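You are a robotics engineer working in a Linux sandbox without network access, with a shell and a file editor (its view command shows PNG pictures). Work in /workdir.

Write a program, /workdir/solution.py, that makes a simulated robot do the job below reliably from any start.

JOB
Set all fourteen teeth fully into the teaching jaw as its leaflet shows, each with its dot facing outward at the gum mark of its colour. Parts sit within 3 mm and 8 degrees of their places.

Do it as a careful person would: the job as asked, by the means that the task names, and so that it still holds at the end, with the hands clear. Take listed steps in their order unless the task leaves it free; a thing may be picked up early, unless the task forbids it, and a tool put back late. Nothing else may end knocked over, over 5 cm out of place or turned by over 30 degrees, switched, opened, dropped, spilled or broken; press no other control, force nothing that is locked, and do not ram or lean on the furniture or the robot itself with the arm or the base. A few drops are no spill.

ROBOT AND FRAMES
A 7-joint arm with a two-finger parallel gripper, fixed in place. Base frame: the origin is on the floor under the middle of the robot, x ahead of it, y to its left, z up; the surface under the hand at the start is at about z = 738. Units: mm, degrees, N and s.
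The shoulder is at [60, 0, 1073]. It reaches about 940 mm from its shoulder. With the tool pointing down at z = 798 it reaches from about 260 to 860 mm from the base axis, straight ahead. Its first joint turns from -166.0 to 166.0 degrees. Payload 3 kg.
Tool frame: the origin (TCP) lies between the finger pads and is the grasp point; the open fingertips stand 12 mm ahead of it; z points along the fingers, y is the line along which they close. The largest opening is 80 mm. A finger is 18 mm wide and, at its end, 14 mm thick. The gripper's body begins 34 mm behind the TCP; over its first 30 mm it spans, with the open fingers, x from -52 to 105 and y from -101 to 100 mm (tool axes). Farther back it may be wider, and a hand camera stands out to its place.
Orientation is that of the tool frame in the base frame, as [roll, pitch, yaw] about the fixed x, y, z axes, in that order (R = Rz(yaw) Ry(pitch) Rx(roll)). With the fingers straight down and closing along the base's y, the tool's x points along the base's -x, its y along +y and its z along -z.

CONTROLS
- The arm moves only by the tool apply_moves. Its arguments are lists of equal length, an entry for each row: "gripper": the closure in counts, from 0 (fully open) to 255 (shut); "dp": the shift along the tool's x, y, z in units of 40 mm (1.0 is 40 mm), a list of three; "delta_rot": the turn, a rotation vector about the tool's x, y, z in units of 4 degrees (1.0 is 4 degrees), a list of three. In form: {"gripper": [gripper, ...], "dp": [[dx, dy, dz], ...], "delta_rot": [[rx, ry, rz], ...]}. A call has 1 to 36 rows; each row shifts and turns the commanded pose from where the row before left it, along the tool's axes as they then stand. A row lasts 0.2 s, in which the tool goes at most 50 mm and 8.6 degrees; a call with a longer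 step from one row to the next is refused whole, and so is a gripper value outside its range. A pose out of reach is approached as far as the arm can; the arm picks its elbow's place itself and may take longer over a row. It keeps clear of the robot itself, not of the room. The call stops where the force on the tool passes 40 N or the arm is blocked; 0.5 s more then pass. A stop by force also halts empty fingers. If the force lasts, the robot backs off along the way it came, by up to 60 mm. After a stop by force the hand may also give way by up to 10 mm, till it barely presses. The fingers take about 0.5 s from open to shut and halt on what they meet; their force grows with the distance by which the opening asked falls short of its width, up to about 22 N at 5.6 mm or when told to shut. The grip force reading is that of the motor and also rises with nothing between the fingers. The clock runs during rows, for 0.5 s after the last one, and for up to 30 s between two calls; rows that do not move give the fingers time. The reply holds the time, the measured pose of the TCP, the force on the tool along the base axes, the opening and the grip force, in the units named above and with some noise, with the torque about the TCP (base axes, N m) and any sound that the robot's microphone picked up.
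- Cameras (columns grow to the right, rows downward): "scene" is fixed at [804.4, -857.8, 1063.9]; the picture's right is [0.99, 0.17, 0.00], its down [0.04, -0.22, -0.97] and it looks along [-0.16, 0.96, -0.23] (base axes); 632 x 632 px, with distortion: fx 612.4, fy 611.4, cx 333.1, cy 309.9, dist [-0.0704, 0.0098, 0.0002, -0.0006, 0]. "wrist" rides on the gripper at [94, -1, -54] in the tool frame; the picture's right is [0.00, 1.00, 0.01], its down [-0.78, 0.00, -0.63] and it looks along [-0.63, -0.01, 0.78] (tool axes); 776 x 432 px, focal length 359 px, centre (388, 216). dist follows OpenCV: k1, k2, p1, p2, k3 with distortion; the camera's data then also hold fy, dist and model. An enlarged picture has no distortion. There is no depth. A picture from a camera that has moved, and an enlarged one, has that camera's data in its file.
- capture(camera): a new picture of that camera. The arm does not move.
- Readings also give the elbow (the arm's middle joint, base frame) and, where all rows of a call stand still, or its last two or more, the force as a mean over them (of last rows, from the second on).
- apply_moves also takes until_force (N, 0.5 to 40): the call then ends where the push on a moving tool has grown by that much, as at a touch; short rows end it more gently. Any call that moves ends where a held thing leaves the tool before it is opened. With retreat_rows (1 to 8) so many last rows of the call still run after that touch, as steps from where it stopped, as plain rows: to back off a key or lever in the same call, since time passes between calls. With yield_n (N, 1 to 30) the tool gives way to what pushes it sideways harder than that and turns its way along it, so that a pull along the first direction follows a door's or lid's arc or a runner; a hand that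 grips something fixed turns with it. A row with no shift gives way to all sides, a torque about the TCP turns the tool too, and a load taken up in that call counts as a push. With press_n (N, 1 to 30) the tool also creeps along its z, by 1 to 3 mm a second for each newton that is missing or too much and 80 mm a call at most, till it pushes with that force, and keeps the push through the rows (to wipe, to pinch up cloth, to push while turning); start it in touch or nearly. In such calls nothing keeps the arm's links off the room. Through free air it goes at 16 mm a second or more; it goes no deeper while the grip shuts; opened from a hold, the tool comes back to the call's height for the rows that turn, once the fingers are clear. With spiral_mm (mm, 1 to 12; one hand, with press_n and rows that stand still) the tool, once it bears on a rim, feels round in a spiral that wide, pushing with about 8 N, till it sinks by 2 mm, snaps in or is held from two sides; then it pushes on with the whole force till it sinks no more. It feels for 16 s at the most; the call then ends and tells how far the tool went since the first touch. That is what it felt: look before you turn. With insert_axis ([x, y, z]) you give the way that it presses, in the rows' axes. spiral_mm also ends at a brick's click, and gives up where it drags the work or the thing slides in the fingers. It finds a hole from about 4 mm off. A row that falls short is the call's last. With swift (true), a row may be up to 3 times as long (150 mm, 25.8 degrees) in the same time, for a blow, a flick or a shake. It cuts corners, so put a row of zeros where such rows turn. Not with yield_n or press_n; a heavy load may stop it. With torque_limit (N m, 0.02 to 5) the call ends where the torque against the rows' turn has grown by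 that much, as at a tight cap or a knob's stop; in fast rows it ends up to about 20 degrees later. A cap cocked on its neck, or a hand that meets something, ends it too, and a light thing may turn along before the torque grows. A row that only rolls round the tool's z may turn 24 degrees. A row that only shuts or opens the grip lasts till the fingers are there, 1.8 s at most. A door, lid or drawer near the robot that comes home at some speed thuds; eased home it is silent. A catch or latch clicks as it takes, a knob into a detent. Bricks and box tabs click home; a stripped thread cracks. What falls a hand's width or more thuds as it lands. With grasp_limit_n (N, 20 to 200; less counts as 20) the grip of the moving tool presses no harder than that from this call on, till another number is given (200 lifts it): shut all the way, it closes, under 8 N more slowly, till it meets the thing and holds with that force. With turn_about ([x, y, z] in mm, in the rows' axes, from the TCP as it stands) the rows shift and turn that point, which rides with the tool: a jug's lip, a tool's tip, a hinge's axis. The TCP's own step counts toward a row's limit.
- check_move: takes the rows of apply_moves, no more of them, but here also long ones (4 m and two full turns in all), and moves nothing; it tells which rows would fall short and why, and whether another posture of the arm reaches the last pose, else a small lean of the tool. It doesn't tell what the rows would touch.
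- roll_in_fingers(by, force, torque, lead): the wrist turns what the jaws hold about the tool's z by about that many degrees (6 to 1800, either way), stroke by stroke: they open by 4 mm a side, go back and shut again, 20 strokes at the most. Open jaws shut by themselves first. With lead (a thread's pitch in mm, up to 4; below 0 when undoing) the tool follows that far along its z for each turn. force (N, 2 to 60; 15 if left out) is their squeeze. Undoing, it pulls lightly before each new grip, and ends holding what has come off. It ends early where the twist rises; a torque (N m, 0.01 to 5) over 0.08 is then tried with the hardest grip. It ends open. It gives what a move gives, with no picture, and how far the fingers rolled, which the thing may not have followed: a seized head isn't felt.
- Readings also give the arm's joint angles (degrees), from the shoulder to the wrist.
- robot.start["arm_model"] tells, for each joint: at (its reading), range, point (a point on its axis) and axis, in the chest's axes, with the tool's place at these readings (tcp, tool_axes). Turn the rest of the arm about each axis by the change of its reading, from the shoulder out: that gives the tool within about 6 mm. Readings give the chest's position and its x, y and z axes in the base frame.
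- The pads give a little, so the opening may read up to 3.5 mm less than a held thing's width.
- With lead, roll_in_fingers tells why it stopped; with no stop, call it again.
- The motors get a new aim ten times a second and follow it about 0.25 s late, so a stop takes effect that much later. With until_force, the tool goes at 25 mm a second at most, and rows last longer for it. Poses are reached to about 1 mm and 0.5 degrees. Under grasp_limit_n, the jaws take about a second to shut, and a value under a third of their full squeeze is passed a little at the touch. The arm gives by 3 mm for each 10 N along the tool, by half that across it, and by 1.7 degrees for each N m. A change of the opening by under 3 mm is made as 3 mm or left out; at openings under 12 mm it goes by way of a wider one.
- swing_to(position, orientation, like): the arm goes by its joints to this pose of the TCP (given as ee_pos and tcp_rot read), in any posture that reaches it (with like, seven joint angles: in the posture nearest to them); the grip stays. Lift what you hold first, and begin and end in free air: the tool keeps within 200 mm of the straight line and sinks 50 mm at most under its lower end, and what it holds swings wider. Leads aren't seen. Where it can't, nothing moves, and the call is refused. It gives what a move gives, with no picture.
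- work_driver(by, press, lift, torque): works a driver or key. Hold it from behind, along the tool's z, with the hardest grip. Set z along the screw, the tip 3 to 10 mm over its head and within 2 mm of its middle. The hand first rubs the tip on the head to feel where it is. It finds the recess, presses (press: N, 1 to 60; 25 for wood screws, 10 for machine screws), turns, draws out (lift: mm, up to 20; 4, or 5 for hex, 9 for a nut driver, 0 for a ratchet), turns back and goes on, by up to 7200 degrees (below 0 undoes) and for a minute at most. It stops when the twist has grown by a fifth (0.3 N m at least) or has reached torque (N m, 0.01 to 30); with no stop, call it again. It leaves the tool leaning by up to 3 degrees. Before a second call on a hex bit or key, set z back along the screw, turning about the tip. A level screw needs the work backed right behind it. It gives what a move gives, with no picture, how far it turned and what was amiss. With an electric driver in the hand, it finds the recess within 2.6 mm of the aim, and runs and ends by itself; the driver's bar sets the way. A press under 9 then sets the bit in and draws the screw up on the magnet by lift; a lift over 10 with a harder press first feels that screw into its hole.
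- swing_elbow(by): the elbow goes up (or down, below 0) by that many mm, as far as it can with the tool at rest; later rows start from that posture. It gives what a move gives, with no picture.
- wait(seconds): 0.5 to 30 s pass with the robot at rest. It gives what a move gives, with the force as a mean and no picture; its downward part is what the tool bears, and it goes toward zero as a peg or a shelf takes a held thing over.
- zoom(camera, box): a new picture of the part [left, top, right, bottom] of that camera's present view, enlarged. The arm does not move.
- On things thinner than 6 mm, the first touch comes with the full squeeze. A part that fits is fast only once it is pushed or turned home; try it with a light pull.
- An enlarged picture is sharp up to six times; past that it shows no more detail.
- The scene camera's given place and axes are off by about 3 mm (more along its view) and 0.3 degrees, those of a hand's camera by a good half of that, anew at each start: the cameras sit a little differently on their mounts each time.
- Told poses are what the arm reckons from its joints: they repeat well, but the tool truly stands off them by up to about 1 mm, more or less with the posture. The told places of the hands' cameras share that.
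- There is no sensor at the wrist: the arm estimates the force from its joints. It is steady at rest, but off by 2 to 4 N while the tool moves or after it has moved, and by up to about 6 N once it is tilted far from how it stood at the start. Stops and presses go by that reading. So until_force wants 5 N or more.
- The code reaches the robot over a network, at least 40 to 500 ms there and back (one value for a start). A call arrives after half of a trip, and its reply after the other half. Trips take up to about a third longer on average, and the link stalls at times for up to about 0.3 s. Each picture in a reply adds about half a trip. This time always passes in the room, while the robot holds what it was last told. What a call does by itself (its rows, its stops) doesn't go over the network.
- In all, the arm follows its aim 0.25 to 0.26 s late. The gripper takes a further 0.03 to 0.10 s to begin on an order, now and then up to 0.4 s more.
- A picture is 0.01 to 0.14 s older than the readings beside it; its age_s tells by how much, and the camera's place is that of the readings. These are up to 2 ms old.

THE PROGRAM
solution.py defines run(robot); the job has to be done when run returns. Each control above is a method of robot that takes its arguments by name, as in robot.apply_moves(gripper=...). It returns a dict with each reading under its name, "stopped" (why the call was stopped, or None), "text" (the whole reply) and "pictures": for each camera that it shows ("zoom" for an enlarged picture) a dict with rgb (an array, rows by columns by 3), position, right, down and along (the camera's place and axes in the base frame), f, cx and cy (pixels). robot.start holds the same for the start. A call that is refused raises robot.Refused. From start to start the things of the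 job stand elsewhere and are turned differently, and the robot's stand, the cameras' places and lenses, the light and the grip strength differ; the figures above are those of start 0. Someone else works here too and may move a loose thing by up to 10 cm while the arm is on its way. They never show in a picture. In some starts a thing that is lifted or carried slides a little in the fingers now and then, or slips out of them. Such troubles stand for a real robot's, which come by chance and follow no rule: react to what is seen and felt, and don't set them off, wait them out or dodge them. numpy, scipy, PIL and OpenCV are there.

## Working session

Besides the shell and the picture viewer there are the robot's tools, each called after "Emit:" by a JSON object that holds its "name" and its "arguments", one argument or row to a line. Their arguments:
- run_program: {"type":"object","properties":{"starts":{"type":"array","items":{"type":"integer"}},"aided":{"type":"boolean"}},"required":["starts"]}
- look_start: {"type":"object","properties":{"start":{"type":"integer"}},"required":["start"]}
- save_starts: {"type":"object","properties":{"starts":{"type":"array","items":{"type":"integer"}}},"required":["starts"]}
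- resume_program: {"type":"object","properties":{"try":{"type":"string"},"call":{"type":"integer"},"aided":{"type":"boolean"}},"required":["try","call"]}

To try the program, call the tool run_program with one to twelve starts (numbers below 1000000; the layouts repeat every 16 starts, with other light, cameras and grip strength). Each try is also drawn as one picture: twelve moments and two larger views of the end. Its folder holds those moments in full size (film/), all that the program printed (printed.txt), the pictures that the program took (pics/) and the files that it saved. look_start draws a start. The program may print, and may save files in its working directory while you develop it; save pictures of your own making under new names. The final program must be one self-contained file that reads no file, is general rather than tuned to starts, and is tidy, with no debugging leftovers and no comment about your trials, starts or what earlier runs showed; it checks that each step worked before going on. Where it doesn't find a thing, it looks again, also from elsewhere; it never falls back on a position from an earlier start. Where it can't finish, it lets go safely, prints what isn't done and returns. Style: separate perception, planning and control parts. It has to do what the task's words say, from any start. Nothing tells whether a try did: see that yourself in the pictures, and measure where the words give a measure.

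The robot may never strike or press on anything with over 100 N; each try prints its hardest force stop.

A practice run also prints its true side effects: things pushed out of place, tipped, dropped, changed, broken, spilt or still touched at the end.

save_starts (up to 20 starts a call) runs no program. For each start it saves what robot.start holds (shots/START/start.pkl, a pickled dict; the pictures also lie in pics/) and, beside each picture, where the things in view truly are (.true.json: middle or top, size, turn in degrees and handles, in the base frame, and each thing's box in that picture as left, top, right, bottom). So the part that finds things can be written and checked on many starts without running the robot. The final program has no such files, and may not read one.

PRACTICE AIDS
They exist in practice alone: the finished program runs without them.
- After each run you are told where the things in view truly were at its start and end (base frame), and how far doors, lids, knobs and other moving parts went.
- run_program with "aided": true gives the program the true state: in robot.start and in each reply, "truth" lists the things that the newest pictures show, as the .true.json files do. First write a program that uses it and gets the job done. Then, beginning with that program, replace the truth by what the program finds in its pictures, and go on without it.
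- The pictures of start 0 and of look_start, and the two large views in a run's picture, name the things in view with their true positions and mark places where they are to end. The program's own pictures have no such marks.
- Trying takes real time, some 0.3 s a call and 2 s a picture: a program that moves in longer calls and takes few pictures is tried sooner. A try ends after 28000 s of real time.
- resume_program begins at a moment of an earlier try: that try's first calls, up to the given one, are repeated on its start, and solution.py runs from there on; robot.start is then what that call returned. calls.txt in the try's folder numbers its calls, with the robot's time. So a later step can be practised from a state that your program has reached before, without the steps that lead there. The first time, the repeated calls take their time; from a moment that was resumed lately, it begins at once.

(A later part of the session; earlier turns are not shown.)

Emit:
{"name": "run_program", "arguments": {
  "starts": [4000,4001,4002,4003,4004,4005,4006,4007,4008,4009,4010,4015]
}}

```text
start 4000: the program ran to its end; ended at 4219 s after 2279 calls; force stops 4, the hardest at 40 N; side effects: none; picture: runs/018_start4000/film.png
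truly, at the start (base frame, mm): teaching jaw middle [522.0, 150.0, 754.0], turned -134.0 degrees; small incisor tooth middle [289.0, 320.0, 745.0], turned -79.0 degrees; small incisor tooth middle [749.0, 81.0, 761.0], turned -168.0 degrees; large incisor tooth middle [861.0, -25.0, 761.0], turned -11.0 degrees; large incisor tooth middle [259.0, 347.0, 746.0], turned -18.0 degrees; canine tooth middle [391.0, 194.0, 763.0], turned 26.0 degrees; canine tooth middle [651.0, -149.0, 763.0], turned 73.0 degrees; small premolar tooth middle [647.0, 40.0, 760.0], turned -51.0 degrees; small premolar tooth middle [541.0, 323.0, 760.0], turned 29.0 degrees; large premolar tooth middle [296.0, 454.0, 759.0], turned 43.0 degrees; large premolar tooth middle [592.0, -37.0, 759.0], turned 49.0 degrees; large molar tooth middle [295.0, 289.0, 759.0], turned 156.0 degrees; large molar tooth middle [754.0, -275.0, 759.0], turned -87.0 degrees; small molar tooth middle [795.0, -212.0, 758.0], turned -96.0 degrees; small molar tooth middle [425.0, 448.0, 758.0], turned 105.0 degrees
truly, at the end (base frame, mm): teaching jaw middle [522.0, 150.0, 754.0], turned -134.0 degrees; small incisor tooth middle [408.0, 314.0, 751.0], turned -154.0 degrees; small incisor tooth middle [481.0, 201.0, 778.0], turned -147.0 degrees; large incisor tooth middle [498.0, 207.0, 778.0], turned -169.0 degrees; large incisor tooth middle [464.0, 171.0, 778.0], turned -99.0 degrees; canine tooth middle [463.0, 151.0, 780.0], turned -83.0 degrees; canine tooth middle [519.0, 208.0, 780.0], turned 176.0 degrees; small premolar tooth middle [468.0, 130.0, 777.0], turned -71.0 degrees; small premolar tooth middle [539.0, 204.0, 777.0], turned 164.0 degrees; large premolar tooth middle [560.0, 197.0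, 777.0], turned 156.0 degrees; large premolar tooth middle [476.0, 110.0, 777.0], turned -63.0 degrees; large molar tooth middle [490.0, 85.0, 776.0], turned -57.0 degrees; large molar tooth middle [586.0, 184.0, 776.0], turned 149.0 degrees; small molar tooth middle [508.0, 59.0, 775.0], turned -51.0 degrees; small molar tooth middle [612.0, 165.0, 775.0], turned 143.0 degrees; tooth rack middle [389.0, 348.0, 747.0], turned -36.0 degrees
Setback: the fingers met something beside a small incisor.
Setback: the fingers met something beside a small incisor.
Setback: the fingers met something beside a small incisor.
Setback: the fingers met something beside a small incisor.
Setback: the fingers met something beside a small incisor.
Setback: a small incisor is not where it was.
Setback: the fingers met something beside a small incisor.
Setback: the fingers met something beside a small incisor.
Setback: the fingers met something beside a small incisor.
Setback: the fingers met something beside a small incisor.
Setback: the fingers met something beside a small incisor.
Setback: a small incisor is not where it was.
Setback: the fingers met something beside a small incisor.
Setback: the fingers met something beside a small incisor.
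Setback: the fingers met something beside a small incisor.
Setback: the fingers met something beside a small incisor.
Setback: the fingers met something beside a small incisor.
Setback: the fingers met something beside a small incisor.
Setback: the fingers met something beside a small incisor.
Setback: the fingers met something beside a small incisor.
Setback: the fingers met something beside a small incisor.
Setback: the fingers met something beside a small incisor.
Setback: the fingers met something beside a small incisor.
Setback: the fingers met something beside a small incisor.
Setback: the fingers met something beside a small incisor.
Setback: the fingers met something beside a small incisor.
Setback: the fingers met something beside a small incisor.
Setback: the fingers met something beside a small incisor.
Setback: the fingers met something beside a small incisor.
There is no way to take the small incisor.
Setback: the fingers met something beside a small incisor.
Setback: the fingers met something beside a small incisor.
There is no way to take the small incisor.
Setback: the fingers met something beside a small incisor.
Setback: the fingers met something beside a small incisor.
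There is no way to take the small incisor.
Setback: the fingers met something beside a small incisor.
Setback: the fingers met something beside a small incisor.
There is no way to take the small incisor.
Setback: the fingers met something beside a small incisor.
Setback: the fingers met something beside a small incisor.
There is no way to take the small incisor.
Not done; not in the jaw: small incisor.

start 4001: the program ran to its end; ended at 919 s after 564 calls; force stops 0; side effects: none; picture: runs/018_start4001/film.png
truly, at the start (base frame, mm): teaching jaw middle [550.0, 336.0, 754.0], turned -45.0 degrees; small incisor tooth middle [320.0, 380.0, 761.0], turned -20.0 degrees; small incisor tooth middle [877.0, 257.0, 761.0], turned 54.0 degrees; large incisor tooth middle [603.0, 146.0, 762.0], turned -175.0 degrees; large incisor tooth middle [288.0, 432.0, 762.0], turned 92.0 degrees; canine tooth middle [310.0, 546.0, 769.0], turned 100.0 degrees; canine tooth middle [783.0, 247.0, 769.0], turned 67.0 degrees; small premolar tooth middle [705.0, 118.0, 760.0], turned 107.0 degrees; small premolar tooth middle [825.0, 221.0, 766.0], turned -106.0 degrees; large premolar tooth middle [288.0, 687.0, 760.0], turned -108.0 degrees; large premolar tooth middle [427.0, 505.0, 766.0], turned 172.0 degrees; large molar tooth middle [252.0, 649.0, 759.0], turned 111.0 degrees; large molar tooth middle [797.0, 298.0, 759.0], turned 135.0 degrees; small molar tooth middle [699.0, 276.0, 764.0], turned 144.0 degrees; small molar tooth middle [164.0, 512.0, 758.0], turned -142.0 degrees; tooth rack middle [363.0, 537.0, 747.0], turned -23.0 degrees
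truly, at the end (base frame, mm): teaching jaw middle [550.0, 336.0, 754.0], turned -45.0 degrees; small incisor tooth middle [496.0, 296.0, 779.0], turned -58.0 degrees; small incisor tooth middle [508.0, 283.0, 779.0], turned -33.0 degrees; large incisor tooth middle [526.0, 276.0, 779.0], turned -11.0 degrees; large incisor tooth middle [490.0, 313.0, 779.0], turned -80.0 degrees; canine tooth middle [547.0, 276.0, 781.0], turned 4.0 degrees; canine tooth middle [490.0, 334.0, 781.0], turned -96.0 degrees; small premolar tooth middle [568.0, 280.0, 778.0], turned 17.0 degrees; small premolar tooth middle [494.0, 355.0, 778.0], turned -107.0 degrees; large premolar tooth middle [590.0, 287.0, 777.0], turned 24.0 degrees; large premolar tooth middle [502.0, 377.0, 777.0], turned -114.0 degrees; large molar tooth middle [616.0, 301.0, 777.0], turned 32.0 degrees; large molar tooth middle [516.0, 402.0, 777.0], turned -123.0 degrees; small molar tooth middle [643.0, 320.0, 776.0], turned 38.0 degrees; small molar tooth middle [536.0, 430.0, 776.0], turned -129.0 degrees; tooth rack middle [766.0, 200.0, 747.0], turned -33.0 degrees
Setback: a small premolar has slipped out of the fingers.
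All fourteen teeth are home.

start 4002: the program ran to its end; ended at 1477 s after 747 calls; force stops 1, the hardest at 46 N; side effects: none; picture: runs/018_start4002/film.png
truly, at the start (base frame, mm): teaching jaw middle [294.0, 471.0, 763.0], turned -6.0 degrees; small incisor tooth middle [64.0, 644.0, 770.0], turned -13.0 degrees; small incisor tooth middle [703.0, 379.0, 770.0], turned 65.0 degrees; large incisor tooth middle [550.0, 587.0, 770.0], turned 136.0 degrees; large incisor tooth middle [-39.0, 452.0, 755.0], turned 7.0 degrees; canine tooth middle [34.0, 382.0, 772.0], turned 149.0 degrees; canine tooth middle [449.0, 450.0, 772.0], turned 164.0 degrees; small premolar tooth middle [545.0, 324.0, 769.0], turned 3.0 degrees; small premolar tooth middle [12.0, 642.0, 769.0], turned 45.0 degrees; large premolar tooth middle [27.0, 432.0, 768.0], turned -153.0 degrees; large premolar tooth middle [425.0, 363.0, 768.0], turned -62.0 degrees; large molar tooth middle [-102.0, 399.0, 767.0], turned -84.0 degrees; large molar tooth middle [601.0, 398.0, 767.0], turned 81.0 degrees; small molar tooth middle [452.0, 561.0, 767.0], turned -166.0 degrees; small molar tooth middle [83.0, 400.0, 767.0], turned 69.0 degrees
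truly, at the end (base frame, mm): teaching jaw middle [294.0, 471.0, 763.0], turned -6.0 degrees; small incisor tooth middle [277.0, 404.0, 788.0], turned -18.0 degrees; small incisor tooth middle [295.0, 402.0, 788.0], turned 7.0 degrees; large incisor tooth middle [313.0, 408.0, 788.0], turned 28.0 degrees; large incisor tooth middle [261.0, 414.0, 788.0], turned -40.0 degrees; canine tooth middle [247.0, 430.0, 790.0], turned -55.0 degrees; canine tooth middle [330.0, 421.0, 790.0], turned 44.0 degrees; small premolar tooth middle [345.0, 438.0, 787.0], turned 55.0 degrees; small premolar tooth middle [236.0, 450.0, 787.0], turned -68.0 degrees; large premolar tooth middle [229.0, 473.0, 786.0], turned -75.0 degrees; large premolar tooth middle [357.0, 459.0, 786.0], turned 63.0 degrees; large molar tooth middle [223.0, 502.0, 786.0], turned -82.0 degrees; large molar tooth middle [369.0, 487.0, 786.0], turned 70.0 degrees; small molar tooth middle [379.0, 519.0, 785.0], turned 77.0 degrees; small molar tooth middle [221.0, 537.0, 785.0], turned -89.0 degrees; tooth rack middle [28.0, 532.0, 755.0], turned -7.0 degrees
Setback: the fingers did not close on the large incisor.
Setback: the fingers met something beside a large incisor.
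Setback: the fingers did not close on the large incisor.
Setback: the fingers did not close on the large incisor.
Setback: there is no free way.
Setback: a large premolar is not where it was.
All fourteen teeth are home.

start 4003: the program ran to its end; ended at 794 s after 489 calls; force stops 0; side effects: none; picture: runs/018_start4003/film.png
truly, at the start (base frame, mm): teaching jaw middle [475.0, 362.0, 751.0], turned -37.0 degrees; small incisor tooth middle [314.0, 648.0, 758.0], turned 28.0 degrees; small incisor tooth middle [324.0, 530.0, 765.0], turned -40.0 degrees; large incisor tooth middle [570.0, 232.0, 765.0], turned -7.0 degrees; large incisor tooth middle [702.0, 145.0, 765.0], turned -86.0 degrees; canine tooth middle [309.0, 452.0, 767.0], turned -64.0 degrees; canine tooth middle [689.0, 307.0, 761.0], turned 16.0 degrees; small premolar tooth middle [608.0, 58.0, 757.0], turned -56.0 degrees; small premolar tooth middle [281.0, 592.0, 764.0], turned 4.0 degrees; large premolar tooth middle [313.0, 399.0, 743.0], turned -107.0 degrees; large premolar tooth middle [822.0, 41.0, 757.0], turned -45.0 degrees; large molar tooth middle [231.0, 400.0, 756.0], turned 104.0 degrees; large molar tooth middle [826.0, 114.0, 756.0], turned 57.0 degrees; small molar tooth middle [703.0, 56.0, 761.0], turned -147.0 degrees; small molar tooth middle [122.0, 534.0, 755.0], turned -167.0 degrees; tooth rack middle [664.0, 163.0, 742.0], turned -50.0 degrees
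truly, at the end (base frame, mm): teaching jaw middle [475.0, 362.0, 751.0], turned -37.0 degrees; small incisor tooth middle [438.0, 297.0, 778.0], turned -24.0 degrees; small incisor tooth middle [422.0, 309.0, 778.0], turned -48.0 degrees; large incisor tooth middle [458.0, 293.0, 778.0], turned -2.0 degrees; large incisor tooth middle [412.0, 327.0, 778.0], turned -70.0 degrees; canine tooth middle [408.0, 350.0, 781.0], turned -88.0 degrees; canine tooth middle [481.0, 295.0, 781.0], turned 13.0 degrees; small premolar tooth middle [504.0, 303.0, 777.0], turned 23.0 degrees; small premolar tooth middle [410.0, 375.0, 777.0], turned -97.0 degrees; large premolar tooth middle [415.0, 400.0, 776.0], turned -105.0 degrees; large premolar tooth middle [527.0, 316.0, 776.0], turned 32.0 degrees; large molar tooth middle [553.0, 335.0, 775.0], turned 40.0 degrees; large molar tooth middle [426.0, 431.0, 775.0], turned -114.0 degrees; small molar tooth middle [581.0, 360.0, 775.0], turned 47.0 degrees; small molar tooth middle [443.0, 464.0, 775.0], turned -121.0 degrees; tooth rack middle [264.0, 535.0, 742.0], turned -57.0 degrees
All fourteen teeth are home.

start 4004: the program ran to its end; ended at 821 s after 473 calls; force stops 0; side effects: none; picture: runs/018_start4004/film.png
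truly, at the start (base frame, mm): teaching jaw middle [526.0, 317.0, 765.0], turned -32.0 degrees; small incisor tooth middle [199.0, 590.0, 773.0], turned 179.0 degrees; small incisor tooth middle [235.0, 555.0, 779.0], turned 165.0 degrees; large incisor tooth middle [224.0, 514.0, 779.0], turned 78.0 degrees; large incisor tooth middle [662.0, 109.0, 779.0], turned -93.0 degrees; canine tooth middle [631.0, 133.0, 781.0], turned 79.0 degrees; canine tooth middle [438.0, 499.0, 781.0], turned -39.0 degrees; small premolar tooth middle [592.0, 105.0, 772.0], turned 6.0 degrees; small premolar tooth middle [240.0, 422.0, 772.0], turned -121.0 degrees; large premolar tooth middle [325.0, 361.0, 771.0], turned 0.0 degrees; large premolar tooth middle [713.0, 254.0, 771.0], turned 3.0 degrees; large molar tooth middle [172.0, 525.0, 770.0], turned -164.0 degrees; large molar tooth middle [687.0, -2.0, 770.0], turned 27.0 degrees; small molar tooth middle [399.0, 521.0, 776.0], turned -140.0 degrees; small molar tooth middle [761.0, 14.0, 776.0], turned -166.0 degrees; tooth rack middle [329.0, 506.0, 757.0], turned 143.0 degrees
truly, at the end (base frame, mm): teaching jaw middle [526.0, 317.0, 765.0], turned -32.0 degrees; small incisor tooth middle [496.0, 251.0, 792.0], turned -20.0 degrees; small incisor tooth middle [480.0, 261.0, 792.0], turned -45.0 degrees; large incisor tooth middle [469.0, 278.0, 792.0], turned -68.0 degrees; large incisor tooth middle [516.0, 248.0, 792.0], turned 3.0 degrees; canine tooth middle [538.0, 253.0, 794.0], turned 19.0 degrees; canine tooth middle [463.0, 299.0, 794.0], turned -82.0 degrees; small premolar tooth middle [559.0, 262.0, 791.0], turned 29.0 degrees; small premolar tooth middle [462.0, 323.0, 791.0], turned -95.0 degrees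; large premolar tooth middle [465.0, 348.0, 790.0], turned -101.0 degrees; large premolar tooth middle [580.0, 276.0, 790.0], turned 37.0 degrees; large molar tooth middle [474.0, 378.0, 789.0], turned -108.0 degrees; large molar tooth middle [604.0, 296.0, 789.0], turned 44.0 degrees; small molar tooth middle [487.0, 411.0, 788.0], turned -116.0 degrees; small molar tooth middle [628.0, 323.0, 788.0], turned 52.0 degrees; tooth rack middle [329.0, 506.0, 757.0], turned 143.0 degrees
All fourteen teeth are home.

start 4005: the program ran to its end; ended at 960 s after 487 calls; force stops 0; side effects: none; picture: runs/018_start4005/film.png
truly, at the start (base frame, mm): teaching jaw middle [394.0, 523.0, 764.0], turned -48.0 degrees; small incisor tooth middle [96.0, 738.0, 776.0], turned -164.0 degrees; small incisor tooth middle [496.0, 226.0, 770.0], turned 122.0 degrees; large incisor tooth middle [711.0, 247.0, 771.0], turned -79.0 degrees; large incisor tooth middle [163.0, 756.0, 776.0], turned -133.0 degrees; canine tooth middle [325.0, 654.0, 773.0], turned -152.0 degrees; canine tooth middle [576.0, 452.0, 773.0], turned -7.0 degrees; small premolar tooth middle [469.0, 285.0, 769.0], turned -167.0 degrees; small premolar tooth middle [365.0, 698.0, 769.0], turned -13.0 degrees; large premolar tooth middle [113.0, 586.0, 769.0], turned 107.0 degrees; large premolar tooth middle [713.0, 321.0, 769.0], turned 90.0 degrees; large molar tooth middle [239.0, 832.0, 768.0], turned -132.0 degrees; large molar tooth middle [598.0, 401.0, 768.0], turned 29.0 degrees; small molar tooth middle [611.0, 140.0, 767.0], turned 136.0 degrees; small molar tooth middle [46.0, 730.0, 767.0], turned -6.0 degrees
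truly, at the end (base frame, mm): teaching jaw middle [394.0, 523.0, 764.0], turned -48.0 degrees; small incisor tooth middle [340.0, 486.0, 787.0], turned -61.0 degrees; small incisor tooth middle [351.0, 473.0, 787.0], turned -36.0 degrees; large incisor tooth middle [368.0, 466.0, 788.0], turned -15.0 degrees; large incisor tooth middle [335.0, 503.0, 788.0], turned -81.0 degrees; canine tooth middle [335.0, 523.0, 790.0], turned -97.0 degrees; canine tooth middle [388.0, 464.0, 790.0], turned 2.0 degrees; small premolar tooth middle [409.0, 467.0, 787.0], turned 13.0 degrees; small premolar tooth middle [341.0, 544.0, 787.0], turned -110.0 degrees; large premolar tooth middle [349.0, 565.0, 786.0], turned -118.0 degrees; large premolar tooth middle [430.0, 473.0, 786.0], turned 21.0 degrees; large molar tooth middle [364.0, 589.0, 785.0], turned -125.0 degrees; large molar tooth middle [456.0, 486.0, 785.0], turned 28.0 degrees; small molar tooth middle [484.0, 502.0, 784.0], turned 36.0 degrees; small molar tooth middle [384.0, 615.0, 784.0], turned -132.0 degrees; tooth rack middle [556.0, 317.0, 756.0], turned 131.0 degrees
All fourteen teeth are home.

start 4006: the program ran to its end; ended at 821 s after 519 calls; force stops 0; side effects: none; picture: runs/018_start4006/film.png
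truly, at the start (base frame, mm): teaching jaw middle [584.0, 356.0, 749.0], turned -44.0 degrees; small incisor tooth middle [515.0, 573.0, 756.0], turned -52.0 degrees; small incisor tooth middle [595.0, 173.0, 756.0], turned -79.0 degrees; large incisor tooth middle [923.0, 65.0, 757.0], turned -59.0 degrees; large incisor tooth middle [453.0, 587.0, 757.0], turned -175.0 degrees; canine tooth middle [230.0, 589.0, 759.0], turned -165.0 degrees; canine tooth middle [580.0, 119.0, 759.0], turned -24.0 degrees; small premolar tooth middle [719.0, 256.0, 762.0], turned 97.0 degrees; small premolar tooth middle [430.0, 469.0, 762.0], turned -175.0 degrees; large premolar tooth middle [393.0, 532.0, 761.0], turned -12.0 degrees; large premolar tooth middle [769.0, 106.0, 761.0], turned -64.0 degrees; large molar tooth middle [364.0, 652.0, 760.0], turned -175.0 degrees; large molar tooth middle [791.0, -3.0, 754.0], turned -51.0 degrees; small molar tooth middle [651.0, 90.0, 753.0], turned 58.0 degrees; small molar tooth middle [402.0, 691.0, 753.0], turned 33.0 degrees; tooth rack middle [386.0, 542.0, 741.0], turned -53.0 degrees
truly, at the end (base frame, mm): teaching jaw middle [584.0, 356.0, 749.0], turned -44.0 degrees; small incisor tooth middle [527.0, 311.0, 775.0], turned -57.0 degrees; small incisor tooth middle [541.0, 298.0, 775.0], turned -31.0 degrees; large incisor tooth middle [560.0, 291.0, 776.0], turned -9.0 degrees; large incisor tooth middle [520.0, 330.0, 776.0], turned -78.0 degrees; canine tooth middle [519.0, 352.0, 778.0], turned -94.0 degrees; canine tooth middle [583.0, 291.0, 778.0], turned 7.0 degrees; small premolar tooth middle [606.0, 296.0, 775.0], turned 17.0 degrees; small premolar tooth middle [523.0, 376.0, 775.0], turned -105.0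 degrees; large premolar tooth middle [532.0, 399.0, 774.0], turned -113.0 degrees; large premolar tooth middle [630.0, 305.0, 774.0], turned 24.0 degrees; large molar tooth middle [546.0, 427.0, 773.0], turned -120.0 degrees; large molar tooth middle [657.0, 321.0, 773.0], turned 33.0 degrees; small molar tooth middle [686.0, 342.0, 772.0], turned 39.0 degrees; small molar tooth middle [566.0, 458.0, 772.0], turned -128.0 degrees; tooth rack middle [386.0, 542.0, 741.0], turned -53.0 degrees
All fourteen teeth are home.

start 4007: the program ran to its end; ended at 949 s after 573 calls; force stops 0; side effects: none; picture: runs/018_start4007/film.png
truly, at the start (base frame, mm): teaching jaw middle [566.0, 286.0, 748.0], turned -35.0 degrees; small incisor tooth middle [386.0, 562.0, 756.0], turned 126.0 degrees; small incisor tooth middle [811.0, 297.0, 756.0], turned 54.0 degrees; large incisor tooth middle [759.0, 130.0, 762.0], turned -60.0 degrees; large incisor tooth middle [438.0, 542.0, 756.0], turned -29.0 degrees; canine tooth middle [402.0, 357.0, 758.0], turned -85.0 degrees; canine tooth middle [660.0, 84.0, 758.0], turned -121.0 degrees; small premolar tooth middle [824.0, 172.0, 761.0], turned 2.0 degrees; small premolar tooth middle [359.0, 598.0, 755.0], turned -42.0 degrees; large premolar tooth middle [450.0, 485.0, 760.0], turned 141.0 degrees; large premolar tooth middle [610.0, 62.0, 754.0], turned 2.0 degrees; large molar tooth middle [152.0, 448.0, 753.0], turned 48.0 degrees; large molar tooth middle [727.0, -12.0, 753.0], turned 167.0 degrees; small molar tooth middle [931.0, 55.0, 752.0], turned 13.0 degrees; small molar tooth middle [415.0, 425.0, 759.0], turned 178.0 degrees; tooth rack middle [330.0, 484.0, 740.0], turned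 -30.0 degrees
truly, at the end (base frame, mm): teaching jaw middle [566.0, 286.0, 748.0], turned -35.0 degrees; small incisor tooth middle [516.0, 233.0, 775.0], turned -47.0 degrees; small incisor tooth middle [533.0, 221.0, 775.0], turned -22.0 degrees; large incisor tooth middle [553.0, 218.0, 775.0], turned 0.0 degrees; large incisor tooth middle [506.0, 250.0, 775.0], turned -70.0 degrees; canine tooth middle [502.0, 272.0, 777.0], turned -84.0 degrees; canine tooth middle [575.0, 221.0, 777.0], turned 15.0 degrees; small premolar tooth middle [597.0, 230.0, 774.0], turned 26.0 degrees; small premolar tooth middle [502.0, 296.0, 774.0], turned -96.0 degrees; large premolar tooth middle [507.0, 321.0, 773.0], turned -104.0 degrees; large premolar tooth middle [619.0, 242.0, 773.0], turned 33.0 degrees; large molar tooth middle [516.0, 351.0, 772.0], turned -111.0 degrees; large molar tooth middle [644.0, 262.0, 772.0], turned 40.0 degrees; small molar tooth middle [670.0, 288.0, 772.0], turned 48.0 degrees; small molar tooth middle [532.0, 384.0, 772.0], turned -118.0 degrees; tooth rack middle [773.0, 138.0, 740.0], turned -33.0 degrees
Setback: a small molar is not where it was.
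All fourteen teeth are home.

start 4008: the program ran to its end; ended at 952 s after 548 calls; force stops 0; side effects: none; picture: runs/018_start4008/film.png
truly, at the start (base frame, mm): teaching jaw middle [546.0, 258.0, 761.0], turned -36.0 degrees; small incisor tooth middle [378.0, 397.0, 774.0], turned -95.0 degrees; small incisor tooth middle [696.0, 213.0, 768.0], turned 108.0 degrees; large incisor tooth middle [862.0, 70.0, 769.0], turned 166.0 degrees; large incisor tooth middle [307.0, 588.0, 769.0], turned 64.0 degrees; canine tooth middle [232.0, 538.0, 771.0], turned -150.0 degrees; canine tooth middle [829.0, -13.0, 771.0], turned -129.0 degrees; small premolar tooth middle [637.0, 41.0, 768.0], turned 120.0 degrees; small premolar tooth middle [372.0, 335.0, 768.0], turned 140.0 degrees; large premolar tooth middle [508.0, 512.0, 767.0], turned 19.0 degrees; large premolar tooth middle [725.0, 120.0, 773.0], turned 32.0 degrees; large molar tooth middle [441.0, 591.0, 766.0], turned 135.0 degrees; large molar tooth middle [581.0, 85.0, 766.0], turned -163.0 degrees; small molar tooth middle [683.0, -16.0, 765.0], turned -54.0 degrees; small molar tooth middle [507.0, 440.0, 765.0], turned 137.0 degrees; tooth rack middle [374.0, 468.0, 754.0], turned -38.0 degrees
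truly, at the end (base frame, mm): teaching jaw middle [546.0, 258.0, 761.0], turned -36.0 degrees; small incisor tooth middle [500.0, 209.0, 786.0], turned -48.0 degrees; small incisor tooth middle [514.0, 199.0, 786.0], turned -24.0 degrees; large incisor tooth middle [532.0, 195.0, 787.0], turned -1.0 degrees; large incisor tooth middle [490.0, 226.0, 787.0], turned -70.0 degrees; canine tooth middle [487.0, 246.0, 789.0], turned -86.0 degrees; canine tooth middle [553.0, 198.0, 789.0], turned 16.0 degrees; small premolar tooth middle [574.0, 205.0, 785.0], turned 25.0 degrees; small premolar tooth middle [488.0, 268.0, 785.0], turned -98.0 degrees; large premolar tooth middle [594.0, 216.0, 785.0], turned 33.0 degrees; large premolar tooth middle [492.0, 291.0, 785.0], turned -105.0 degrees; large molar tooth middle [502.0, 319.0, 784.0], turned -112.0 degrees; large molar tooth middle [618.0, 234.0, 784.0], turned 41.0 degrees; small molar tooth middle [642.0, 257.0, 783.0], turned 47.0 degrees; small molar tooth middle [517.0, 349.0, 783.0], turned -120.0 degrees; tooth rack middle [374.0, 468.0, 754.0], turned -38.0 degrees
Setback: the large premolar does not go in.
All fourteen teeth are home.

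start 4009: the program ran to its end; ended at 872 s after 535 calls; force stops 0; side effects: none; picture: runs/018_start4009/film.png
truly, at the start (base frame, mm): teaching jaw middle [554.0, 239.0, 757.0], turned -48.0 degrees; small incisor tooth middle [332.0, 595.0, 764.0], turned 94.0 degrees; small incisor tooth middle [763.0, 97.0, 764.0], turned -78.0 degrees; large incisor tooth middle [666.0, 60.0, 771.0], turned 94.0 degrees; large incisor tooth middle [487.0, 451.0, 765.0], turned 114.0 degrees; canine tooth middle [270.0, 488.0, 773.0], turned -147.0 degrees; canine tooth middle [751.0, 17.0, 773.0], turned -90.0 degrees; small premolar tooth middle [821.0, 72.0, 763.0], turned -23.0 degrees; small premolar tooth middle [428.0, 534.0, 763.0], turned 23.0 degrees; large premolar tooth middle [195.0, 434.0, 762.0], turned -95.0 degrees; large premolar tooth middle [692.0, -124.0, 762.0], turned 128.0 degrees; large molar tooth middle [298.0, 306.0, 761.0], turned -101.0 degrees; large molar tooth middle [635.0, -35.0, 761.0], turned -71.0 degrees; small molar tooth middle [745.0, 140.0, 761.0], turned -137.0 degrees; small molar tooth middle [411.0, 368.0, 767.0], turned 144.0 degrees; tooth rack middle [367.0, 435.0, 748.0], turned -46.0 degrees
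truly, at the end (base frame, mm): teaching jaw middle [554.0, 239.0, 757.0], turned -48.0 degrees; small incisor tooth middle [494.0, 197.0, 783.0], turned -60.0 degrees; small incisor tooth middle [507.0, 183.0, 783.0], turned -36.0 degrees; large incisor tooth middle [488.0, 216.0, 784.0], turned -82.0 degrees; large incisor tooth middle [525.0, 175.0, 784.0], turned -15.0 degrees; canine tooth middle [488.0, 239.0, 786.0], turned -99.0 degrees; canine tooth middle [548.0, 173.0, 786.0], turned 2.0 degrees; small premolar tooth middle [494.0, 263.0, 783.0], turned -112.0 degrees; small premolar tooth middle [572.0, 176.0, 783.0], turned 14.0 degrees; large premolar tooth middle [504.0, 286.0, 782.0], turned -117.0 degrees; large premolar tooth middle [596.0, 184.0, 782.0], turned 21.0 degrees; large molar tooth middle [520.0, 313.0, 781.0], turned -124.0 degrees; large molar tooth middle [625.0, 197.0, 781.0], turned 29.0 degrees; small molar tooth middle [656.0, 217.0, 780.0], turned 35.0 degrees; small molar tooth middle [543.0, 342.0, 780.0], turned -131.0 degrees; tooth rack middle [701.0, 7.0, 748.0], turned -56.0 degrees
All fourteen teeth are home.

start 4010: the program ran to its end; ended at 1778 s after 1034 calls; force stops 0; side effects: none; picture: runs/018_start4010/film.png
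truly, at the start (base frame, mm): teaching jaw middle [594.0, 179.0, 765.0], turned -53.0 degrees; small incisor tooth middle [415.0, 326.0, 773.0], turned -153.0 degrees; small incisor tooth middle [841.0, 46.0, 773.0], turned -177.0 degrees; large incisor tooth middle [941.0, -65.0, 756.0], turned -115.0 degrees; large incisor tooth middle [490.0, 295.0, 773.0], turned 179.0 degrees; canine tooth middle [321.0, 383.0, 775.0], turned -50.0 degrees; canine tooth middle [827.0, -216.0, 775.0], turned -47.0 degrees; small premolar tooth middle [648.0, -52.0, 772.0], turned -154.0 degrees; small premolar tooth middle [467.0, 382.0, 778.0], turned 90.0 degrees; large premolar tooth middle [516.0, 417.0, 778.0], turned 65.0 degrees; large premolar tooth middle [626.0, -30.0, 757.0], turned 152.0 degrees; large molar tooth middle [319.0, 310.0, 770.0], turned -16.0 degrees; large molar tooth middle [773.0, -196.0, 770.0], turned -35.0 degrees; small molar tooth middle [730.0, 108.0, 770.0], turned -13.0 degrees; small molar tooth middle [366.0, 435.0, 776.0], turned -134.0 degrees
truly, at the end (base frame, mm): teaching jaw middle [594.0, 179.0, 765.0], turned -53.0 degrees; small incisor tooth middle [529.0, 142.0, 792.0], turned -65.0 degrees; small incisor tooth middle [541.0, 127.0, 792.0], turned -41.0 degrees; large incisor tooth middle [956.0, -106.0, 757.0], turned -9.0 degrees; large incisor tooth middle [525.0, 162.0, 793.0], turned -89.0 degrees; canine tooth middle [527.0, 185.0, 795.0], turned -104.0 degrees; canine tooth middle [581.0, 113.0, 795.0], turned -2.0 degrees; small premolar tooth middle [606.0, 115.0, 791.0], turned 8.0 degrees; small premolar tooth middle [535.0, 208.0, 791.0], turned -114.0 degrees; large premolar tooth middle [630.0, 120.0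, 791.0], turned 17.0 degrees; large premolar tooth middle [547.0, 231.0, 791.0], turned -123.0 degrees; large molar tooth middle [566.0, 256.0, 790.0], turned -129.0 degrees; large molar tooth middle [661.0, 131.0, 790.0], turned 23.0 degrees; small molar tooth middle [693.0, 148.0, 789.0], turned 30.0 degrees; small molar tooth middle [591.0, 284.0, 789.0], turned -136.0 degrees; tooth rack middle [784.0, -25.0, 757.0], turned -39.0 degrees
Setback: a large incisor has slipped out of the fingers.
There is no way to take the large incisor.
There is no way to take the large incisor.
Setback: a large incisor is not where it was.
There is no way to take the large incisor.
There is no way to take the large incisor.
There is no way to take the large incisor.
There is no way to take the large incisor.
There is no way to take the large incisor.
There is no way to take the large incisor.
There is no way to take the large incisor.
There is no way to take the large incisor.
Not done; not in the jaw: large incisor.

start 4015: the program ran to its end; ended at 869 s after 484 calls; force stops 0; side effects: none; picture: runs/018_start4015/film.png
truly, at the start (base frame, mm): teaching jaw middle [554.0, 229.0, 752.0], turned -44.0 degrees; small incisor tooth middle [433.0, 384.0, 765.0], turned -97.0 degrees; small incisor tooth middle [758.0, -169.0, 759.0], turned 179.0 degrees; large incisor tooth middle [857.0, 30.0, 760.0], turned 60.0 degrees; large incisor tooth middle [291.0, 298.0, 760.0], turned 112.0 degrees; canine tooth middle [395.0, 505.0, 762.0], turned 38.0 degrees; canine tooth middle [805.0, 98.0, 762.0], turned -7.0 degrees; small premolar tooth middle [721.0, 180.0, 758.0], turned -162.0 degrees; small premolar tooth middle [383.0, 175.0, 758.0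], turned 9.0 degrees; large premolar tooth middle [466.0, 331.0, 753.0], turned 63.0 degrees; large premolar tooth middle [740.0, -119.0, 758.0], turned 82.0 degrees; large molar tooth middle [437.0, 462.0, 757.0], turned -24.0 degrees; large molar tooth middle [570.0, -7.0, 757.0], turned -102.0 degrees; small molar tooth middle [732.0, -28.0, 762.0], turned 110.0 degrees; small molar tooth middle [282.0, 437.0, 762.0], turned -6.0 degrees
truly, at the end (base frame, mm): teaching jaw middle [554.0, 229.0, 752.0], turned -44.0 degrees; small incisor tooth middle [499.0, 185.0, 778.0], turned -57.0 degrees; small incisor tooth middle [512.0, 172.0, 778.0], turned -32.0 degrees; large incisor tooth middle [531.0, 165.0, 778.0], turned -10.0 degrees; large incisor tooth middle [492.0, 203.0, 778.0], turned -79.0 degrees; canine tooth middle [491.0, 225.0, 780.0], turned -96.0 degrees; canine tooth middle [552.0, 165.0, 780.0], turned 6.0 degrees; small premolar tooth middle [575.0, 170.0, 777.0], turned 17.0 degrees; small premolar tooth middle [494.0, 247.0, 777.0], turned -105.0 degrees; large premolar tooth middle [502.0, 270.0, 776.0], turned -113.0 degrees; large premolar tooth middle [598.0, 179.0, 776.0], turned 25.0 degrees; large molar tooth middle [625.0, 194.0, 775.0], turned 32.0 degrees; large molar tooth middle [517.0, 298.0, 775.0], turned -120.0 degrees; small molar tooth middle [653.0, 215.0, 775.0], turned 39.0 degrees; small molar tooth middle [536.0, 327.0, 775.0], turned -127.0 degrees; tooth rack middle [349.0, 384.0, 744.0], turned -26.0 degrees
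All fourteen teeth are home.
```

```bash
cd /workdir && ls && wc -l src/*.py solution.py && ls runs | tail -14
```

```text
build.sh
dev
pics
runs
shots
show_truth.py
solution.py
src
src_bak_010
src_bak_011
src_bak_015
src_bak_016
src_bak_017
src_bak_018
start0
summ.py
   110 src/p0_geometry.py
   165 src/p1_shapes.py
   124 src/p2_view.py
   150 src/p3_jaw.py
   261 src/p4_toothfit.py
   156 src/p5_table.py
   144 src/p6_world.py
   343 src/p7_room.py
   242 src/p8_plan.py
   606 src/p9_control.py
  2301 solution.py
  4602 total
017_start3021
017_start3023
018_start4000
018_start4001
018_start4002
018_start4003
018_start4004
018_start4005
018_start4006
018_start4007
018_start4008
018_start4009
018_start4010
018_start4015
```

```bash
cd /workdir && cat src/p5*.py
```

```text
# =============================================================================================
# Perception: the table, the leaflet stands behind the work, and the racks
# =============================================================================================

MAP_CELL = 2.0
RACK_HALF = (100.5, 58.0)
RACK_CUPS = np.array([(x, -30.0, 0) for x in (-75, -25, 25, 75)] + [(x, 30.0, 0) for x in (-50, 0, 50)])
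RACK_CUP_RADIUS = 12.5

Rack = namedtuple("Rack", "pose overturned")


def chroma(rgb):
    return np.log((rgb[..., ::2] + 5) / (rgb[..., 1:2] + 5))


def mosaic(views, images, grid):
    """The mean of per-view images over the points of a grid; nearer views count more."""
    total, weights = 0.0, 1e-9
    for view, image in zip(views, images):
        pixels = view.project(grid)
        weight = (sample(view.fingers, pixels, 1) == 0) * (view.depth(grid) > 50) * (400 / length(grid - view.eye)) ** 3
        total = total + np.atleast_3d(sample(image, pixels)) * weight[..., None]
        weights = weights + weight[..., None]
    return np.float32(total / weights)


def surfaces(views, jaw):
    """For each view, three maps: bare table, cream card and mint-green rack."""
    xs = np.arange(-330, 331, 6.0)
    around = plane_grid(make_pose([*jaw.pose[:2, 3], jaw.table]), xs, xs)
    samples = [sample(view.rgb * (1 - view.fingers[..., None]), view.project(around)).reshape(-1, 3) for view in views]
    samples = [colours[colours.min(1) > 35] for colours in samples]
    colours = np.vstack(samples)
    cool = colours[chroma(colours)[:, 0] < -0.03]
    tint = np.median(chroma(cool[cool[:, 1] <= np.percentile(cool[:, 1], 70)]), 0)
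    maps = []
    for view, colours in zip(views, samples):
        alike = colours[length(chroma(colours) - tint) < 0.07]
        smooth = cv2.GaussianBlur(view.rgb, (0, 0), 1.0)
        shade, hue = smooth[..., 1] / np.median((alike if len(alike) > 50 else cool)[:, 1]), chroma(smooth)
        rack = (shade > 1.35) & (hue[..., 0] < -0.07) & (hue[..., 1] < 0.06)
        bare = (length(hue - tint) < np.clip(0.6 * length(tint), 0.06, 0.1)) & (shade > 0.35) & (shade < 1.7) & ~rack
        card = (shade > 1.05) & (np.abs(hue[..., 0] - 0.03) < 0.08) & (np.abs(hue[..., 1] + 0.05) < 0.14) & ~bare
        maps.append(np.dstack([bare, card, rack]).astype(np.float32))
    return maps


def table_frame(views, maps, jaw):
    """The table's long edges are the direction along which its outline is sharpest."""
    origin, xs = np.r_[jaw.pose[:2, 3], jaw.table], np.arange(-520, 521, 4.0)
    grid = plane_grid(make_pose(origin), xs, xs)
    points = (grid - origin)[(mosaic(views, maps, grid)[..., 0] > 0.5) & (length(grid - origin) < 520)]
    points = points + np.random.default_rng(0).uniform(-2, 2, points.shape)

    def sharpness(angle):
        profile = np.histogram(points @ towards(angle), np.arange(-520, 521, 4))[0].astype(float)
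        return np.sum(ndimage.gaussian_filter1d(profile, 1.5, order=1) ** 2)

    return make_pose(origin, turn(UP * (max(bearing(origin) + np.arange(-50, 51), key=sharpness) - 90)))


class Table:
    """The work strip. Its frame lies under the jaw, with x along the table and y toward the stands."""

    def __init__(self, views, jaw):
        self.z, self.scale = jaw.table, jaw.scale
        maps = surfaces(views, jaw)
        self.frame = table_frame(views, maps, jaw)
        self.xs, self.ys = np.arange(-640, 641, MAP_CELL), np.arange(-340, 341, MAP_CELL)
        self.grid = plane_grid(self.frame, self.xs, self.ys)
        bare, card, _ = cv2.split(mosaic(views, maps, self.grid))
        plate = np.multiply(PLATE_HALF, jaw.scale) + 4
        on_plate = (np.abs(apply(inverse(jaw.pose), self.grid)[..., :2]) < plate).all(-1)
        self.feet = self._find_feet(bare, card * ~on_plate)
        self.top = self._find_top((bare > 0.5) & (self.ys[:, None] < self.feet))
        self.racks = self._find_racks(views, maps)
        self.to_edge = ndimage.distance_transform_edt(self.top) * MAP_CELL

    def _find_feet(self, bare, card):
        """For each x, the y at which the bare table gives way to the card of a stand."""
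        _, pieces, stats, _ = cv2.connectedComponentsWithStats(np.uint8(card > 0.25))
        card = card * (stats[:, cv2.CC_STAT_WIDTH] * MAP_CELL > 150)[pieces]
        bare, card = (ndimage.uniform_filter(a, (4, 9)) for a in (bare, card))
        beyond = np.roll(ndimage.uniform_filter1d(card, 20, axis=0), -12, 0)
        onset = (np.roll(card, -3, 0) - np.roll(card, 3, 0)) * (0.15 + np.roll(bare, 5, 0)) * beyond
        onset[self.ys < 60] = 0
        found = onset.max(0) > 0.15
        if found.sum() < 60:
            return np.full(len(self.xs), self.ys[-1])
        feet = ndimage.median_filter(self.ys[onset.argmax(0)][found], 51, mode="mirror") - 3.0
        return ndimage.minimum_filter1d(np.interp(self.xs, self.xs[found], feet), 15)

    def _find_top(self, bare):
        """The table's top: the hull of the bare parts, continued under the stands."""
        pieces, count = ndimage.label(ndimage.binary_opening(bare, np.ones((7, 7))))
        sizes = ndimage.sum(bare, pieces, np.arange(count + 1)) * (np.arange(count + 1) > 0)
        rows, columns = np.nonzero((sizes > 0.1 * sizes.max())[pieces])
        widths = np.bincount(rows, minlength=len(self.ys))
        front = np.argmax(widths > 0.45 * widths.max())
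        depths = np.bincount(columns[rows >= front], minlength=len(self.xs))
        left, right = np.nonzero(depths > 25)[0][[0, -1]]
        top = np.zeros(bare.shape, bool)
        top[front:, max(left, 1):min(right, len(self.xs) - 1)] = True
        return top

    def _find_racks(self, views, maps):
        mint = mosaic(views, maps, self.grid + UP * RACK_PLATE * self.scale)[..., 2]
        filled = cv2.morphologyEx(np.float32((mint > 0.5) & self.top), cv2.MORPH_CLOSE, np.ones((21, 21)))
        half = int(62 * self.scale)
        rectangle = corners((-RACK_HALF[0], -RACK_HALF[1], 0), (*RACK_HALF, 0)) * self.scale / MAP_CELL
        racks = []
        for _ in range(2):
            best, pose = 0.5, None
            for yaw in range(0, 180, 2):
                template = np.zeros((2 * half + 1,) * 2, np.float32)
                fill_hull(template, (rectangle @ turn(UP * yaw).T)[:, :2] + half, 1.0)
                _, match, _, (u, v) = cv2.minMaxLoc(cv2.matchTemplate(filled, template / template.sum(), cv2.TM_CCORR))
                if match > best:
                    best, pose = match, make_pose(self.grid[v + half, u + half], self.frame[:3, :3] @ turn(UP * yaw))
            if pose is None:
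                break
            local = apply(inverse(pose), self.grid) / self.scale
            filled[(np.abs(local[..., :2]) < np.add(RACK_HALF, 8)).all(-1)] = 0
            # The cups show as dark spots on the plate; an overturned rack shows none.
            plain = [np.mean([mint[length(local - way * cup) < 11].mean() for cup in RACK_CUPS]) for way in (1, -1)]
            racks.append(Rack(pose @ make_pose(axes=turn(UP * 180 * np.argmin(plain))), min(plain) > 0.8))
        return racks

    def local(self, points):
        return apply(inverse(self.frame), points)

    def edge_distance(self, points):
        """How far points lie inside the table's edges."""
        cells = np.round((self.local(points)[..., :2] - (self.xs[0], self.ys[0])) / MAP_CELL).astype(int)
        return self.to_edge[np.clip(cells[..., 1], 0, len(self.ys) - 1), np.clip(cells[..., 0], 0, len(self.xs) - 1)]

    def stand_distance(self, points):
        """How far points lie from the room that a stand fills, whichever way round it faces."""
        x, y, z = np.moveaxis(self.local(points), -1, 0)
        before = np.interp(x, self.xs, self.feet) - y
        slopes = np.minimum(0.87 * (before + 0.577 * np.maximum(z - 5, 0)), 0.95 * (before + 10 + 0.32 * z))
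        overhang = np.maximum(0.87 * (before + 198 - 0.577 * z), before + 33)
        return np.maximum(np.minimum(slopes, overhang), z - 287)

    def in_sight(self, eye, point):
        return self.stand_distance(np.linspace(point, eye, 12)[3:]).min() > 0

    def in_strip(self, point):
        return self.edge_distance(point) > 0 and self.stand_distance(np.r_[point[:2], self.z]) > -50

    def middle_line(self, x):
        front = self.ys[self.top.any(1).argmax()]
        return apply(self.frame, (x, 0.56 * front + 0.44 * np.median(self.feet), 0))
```

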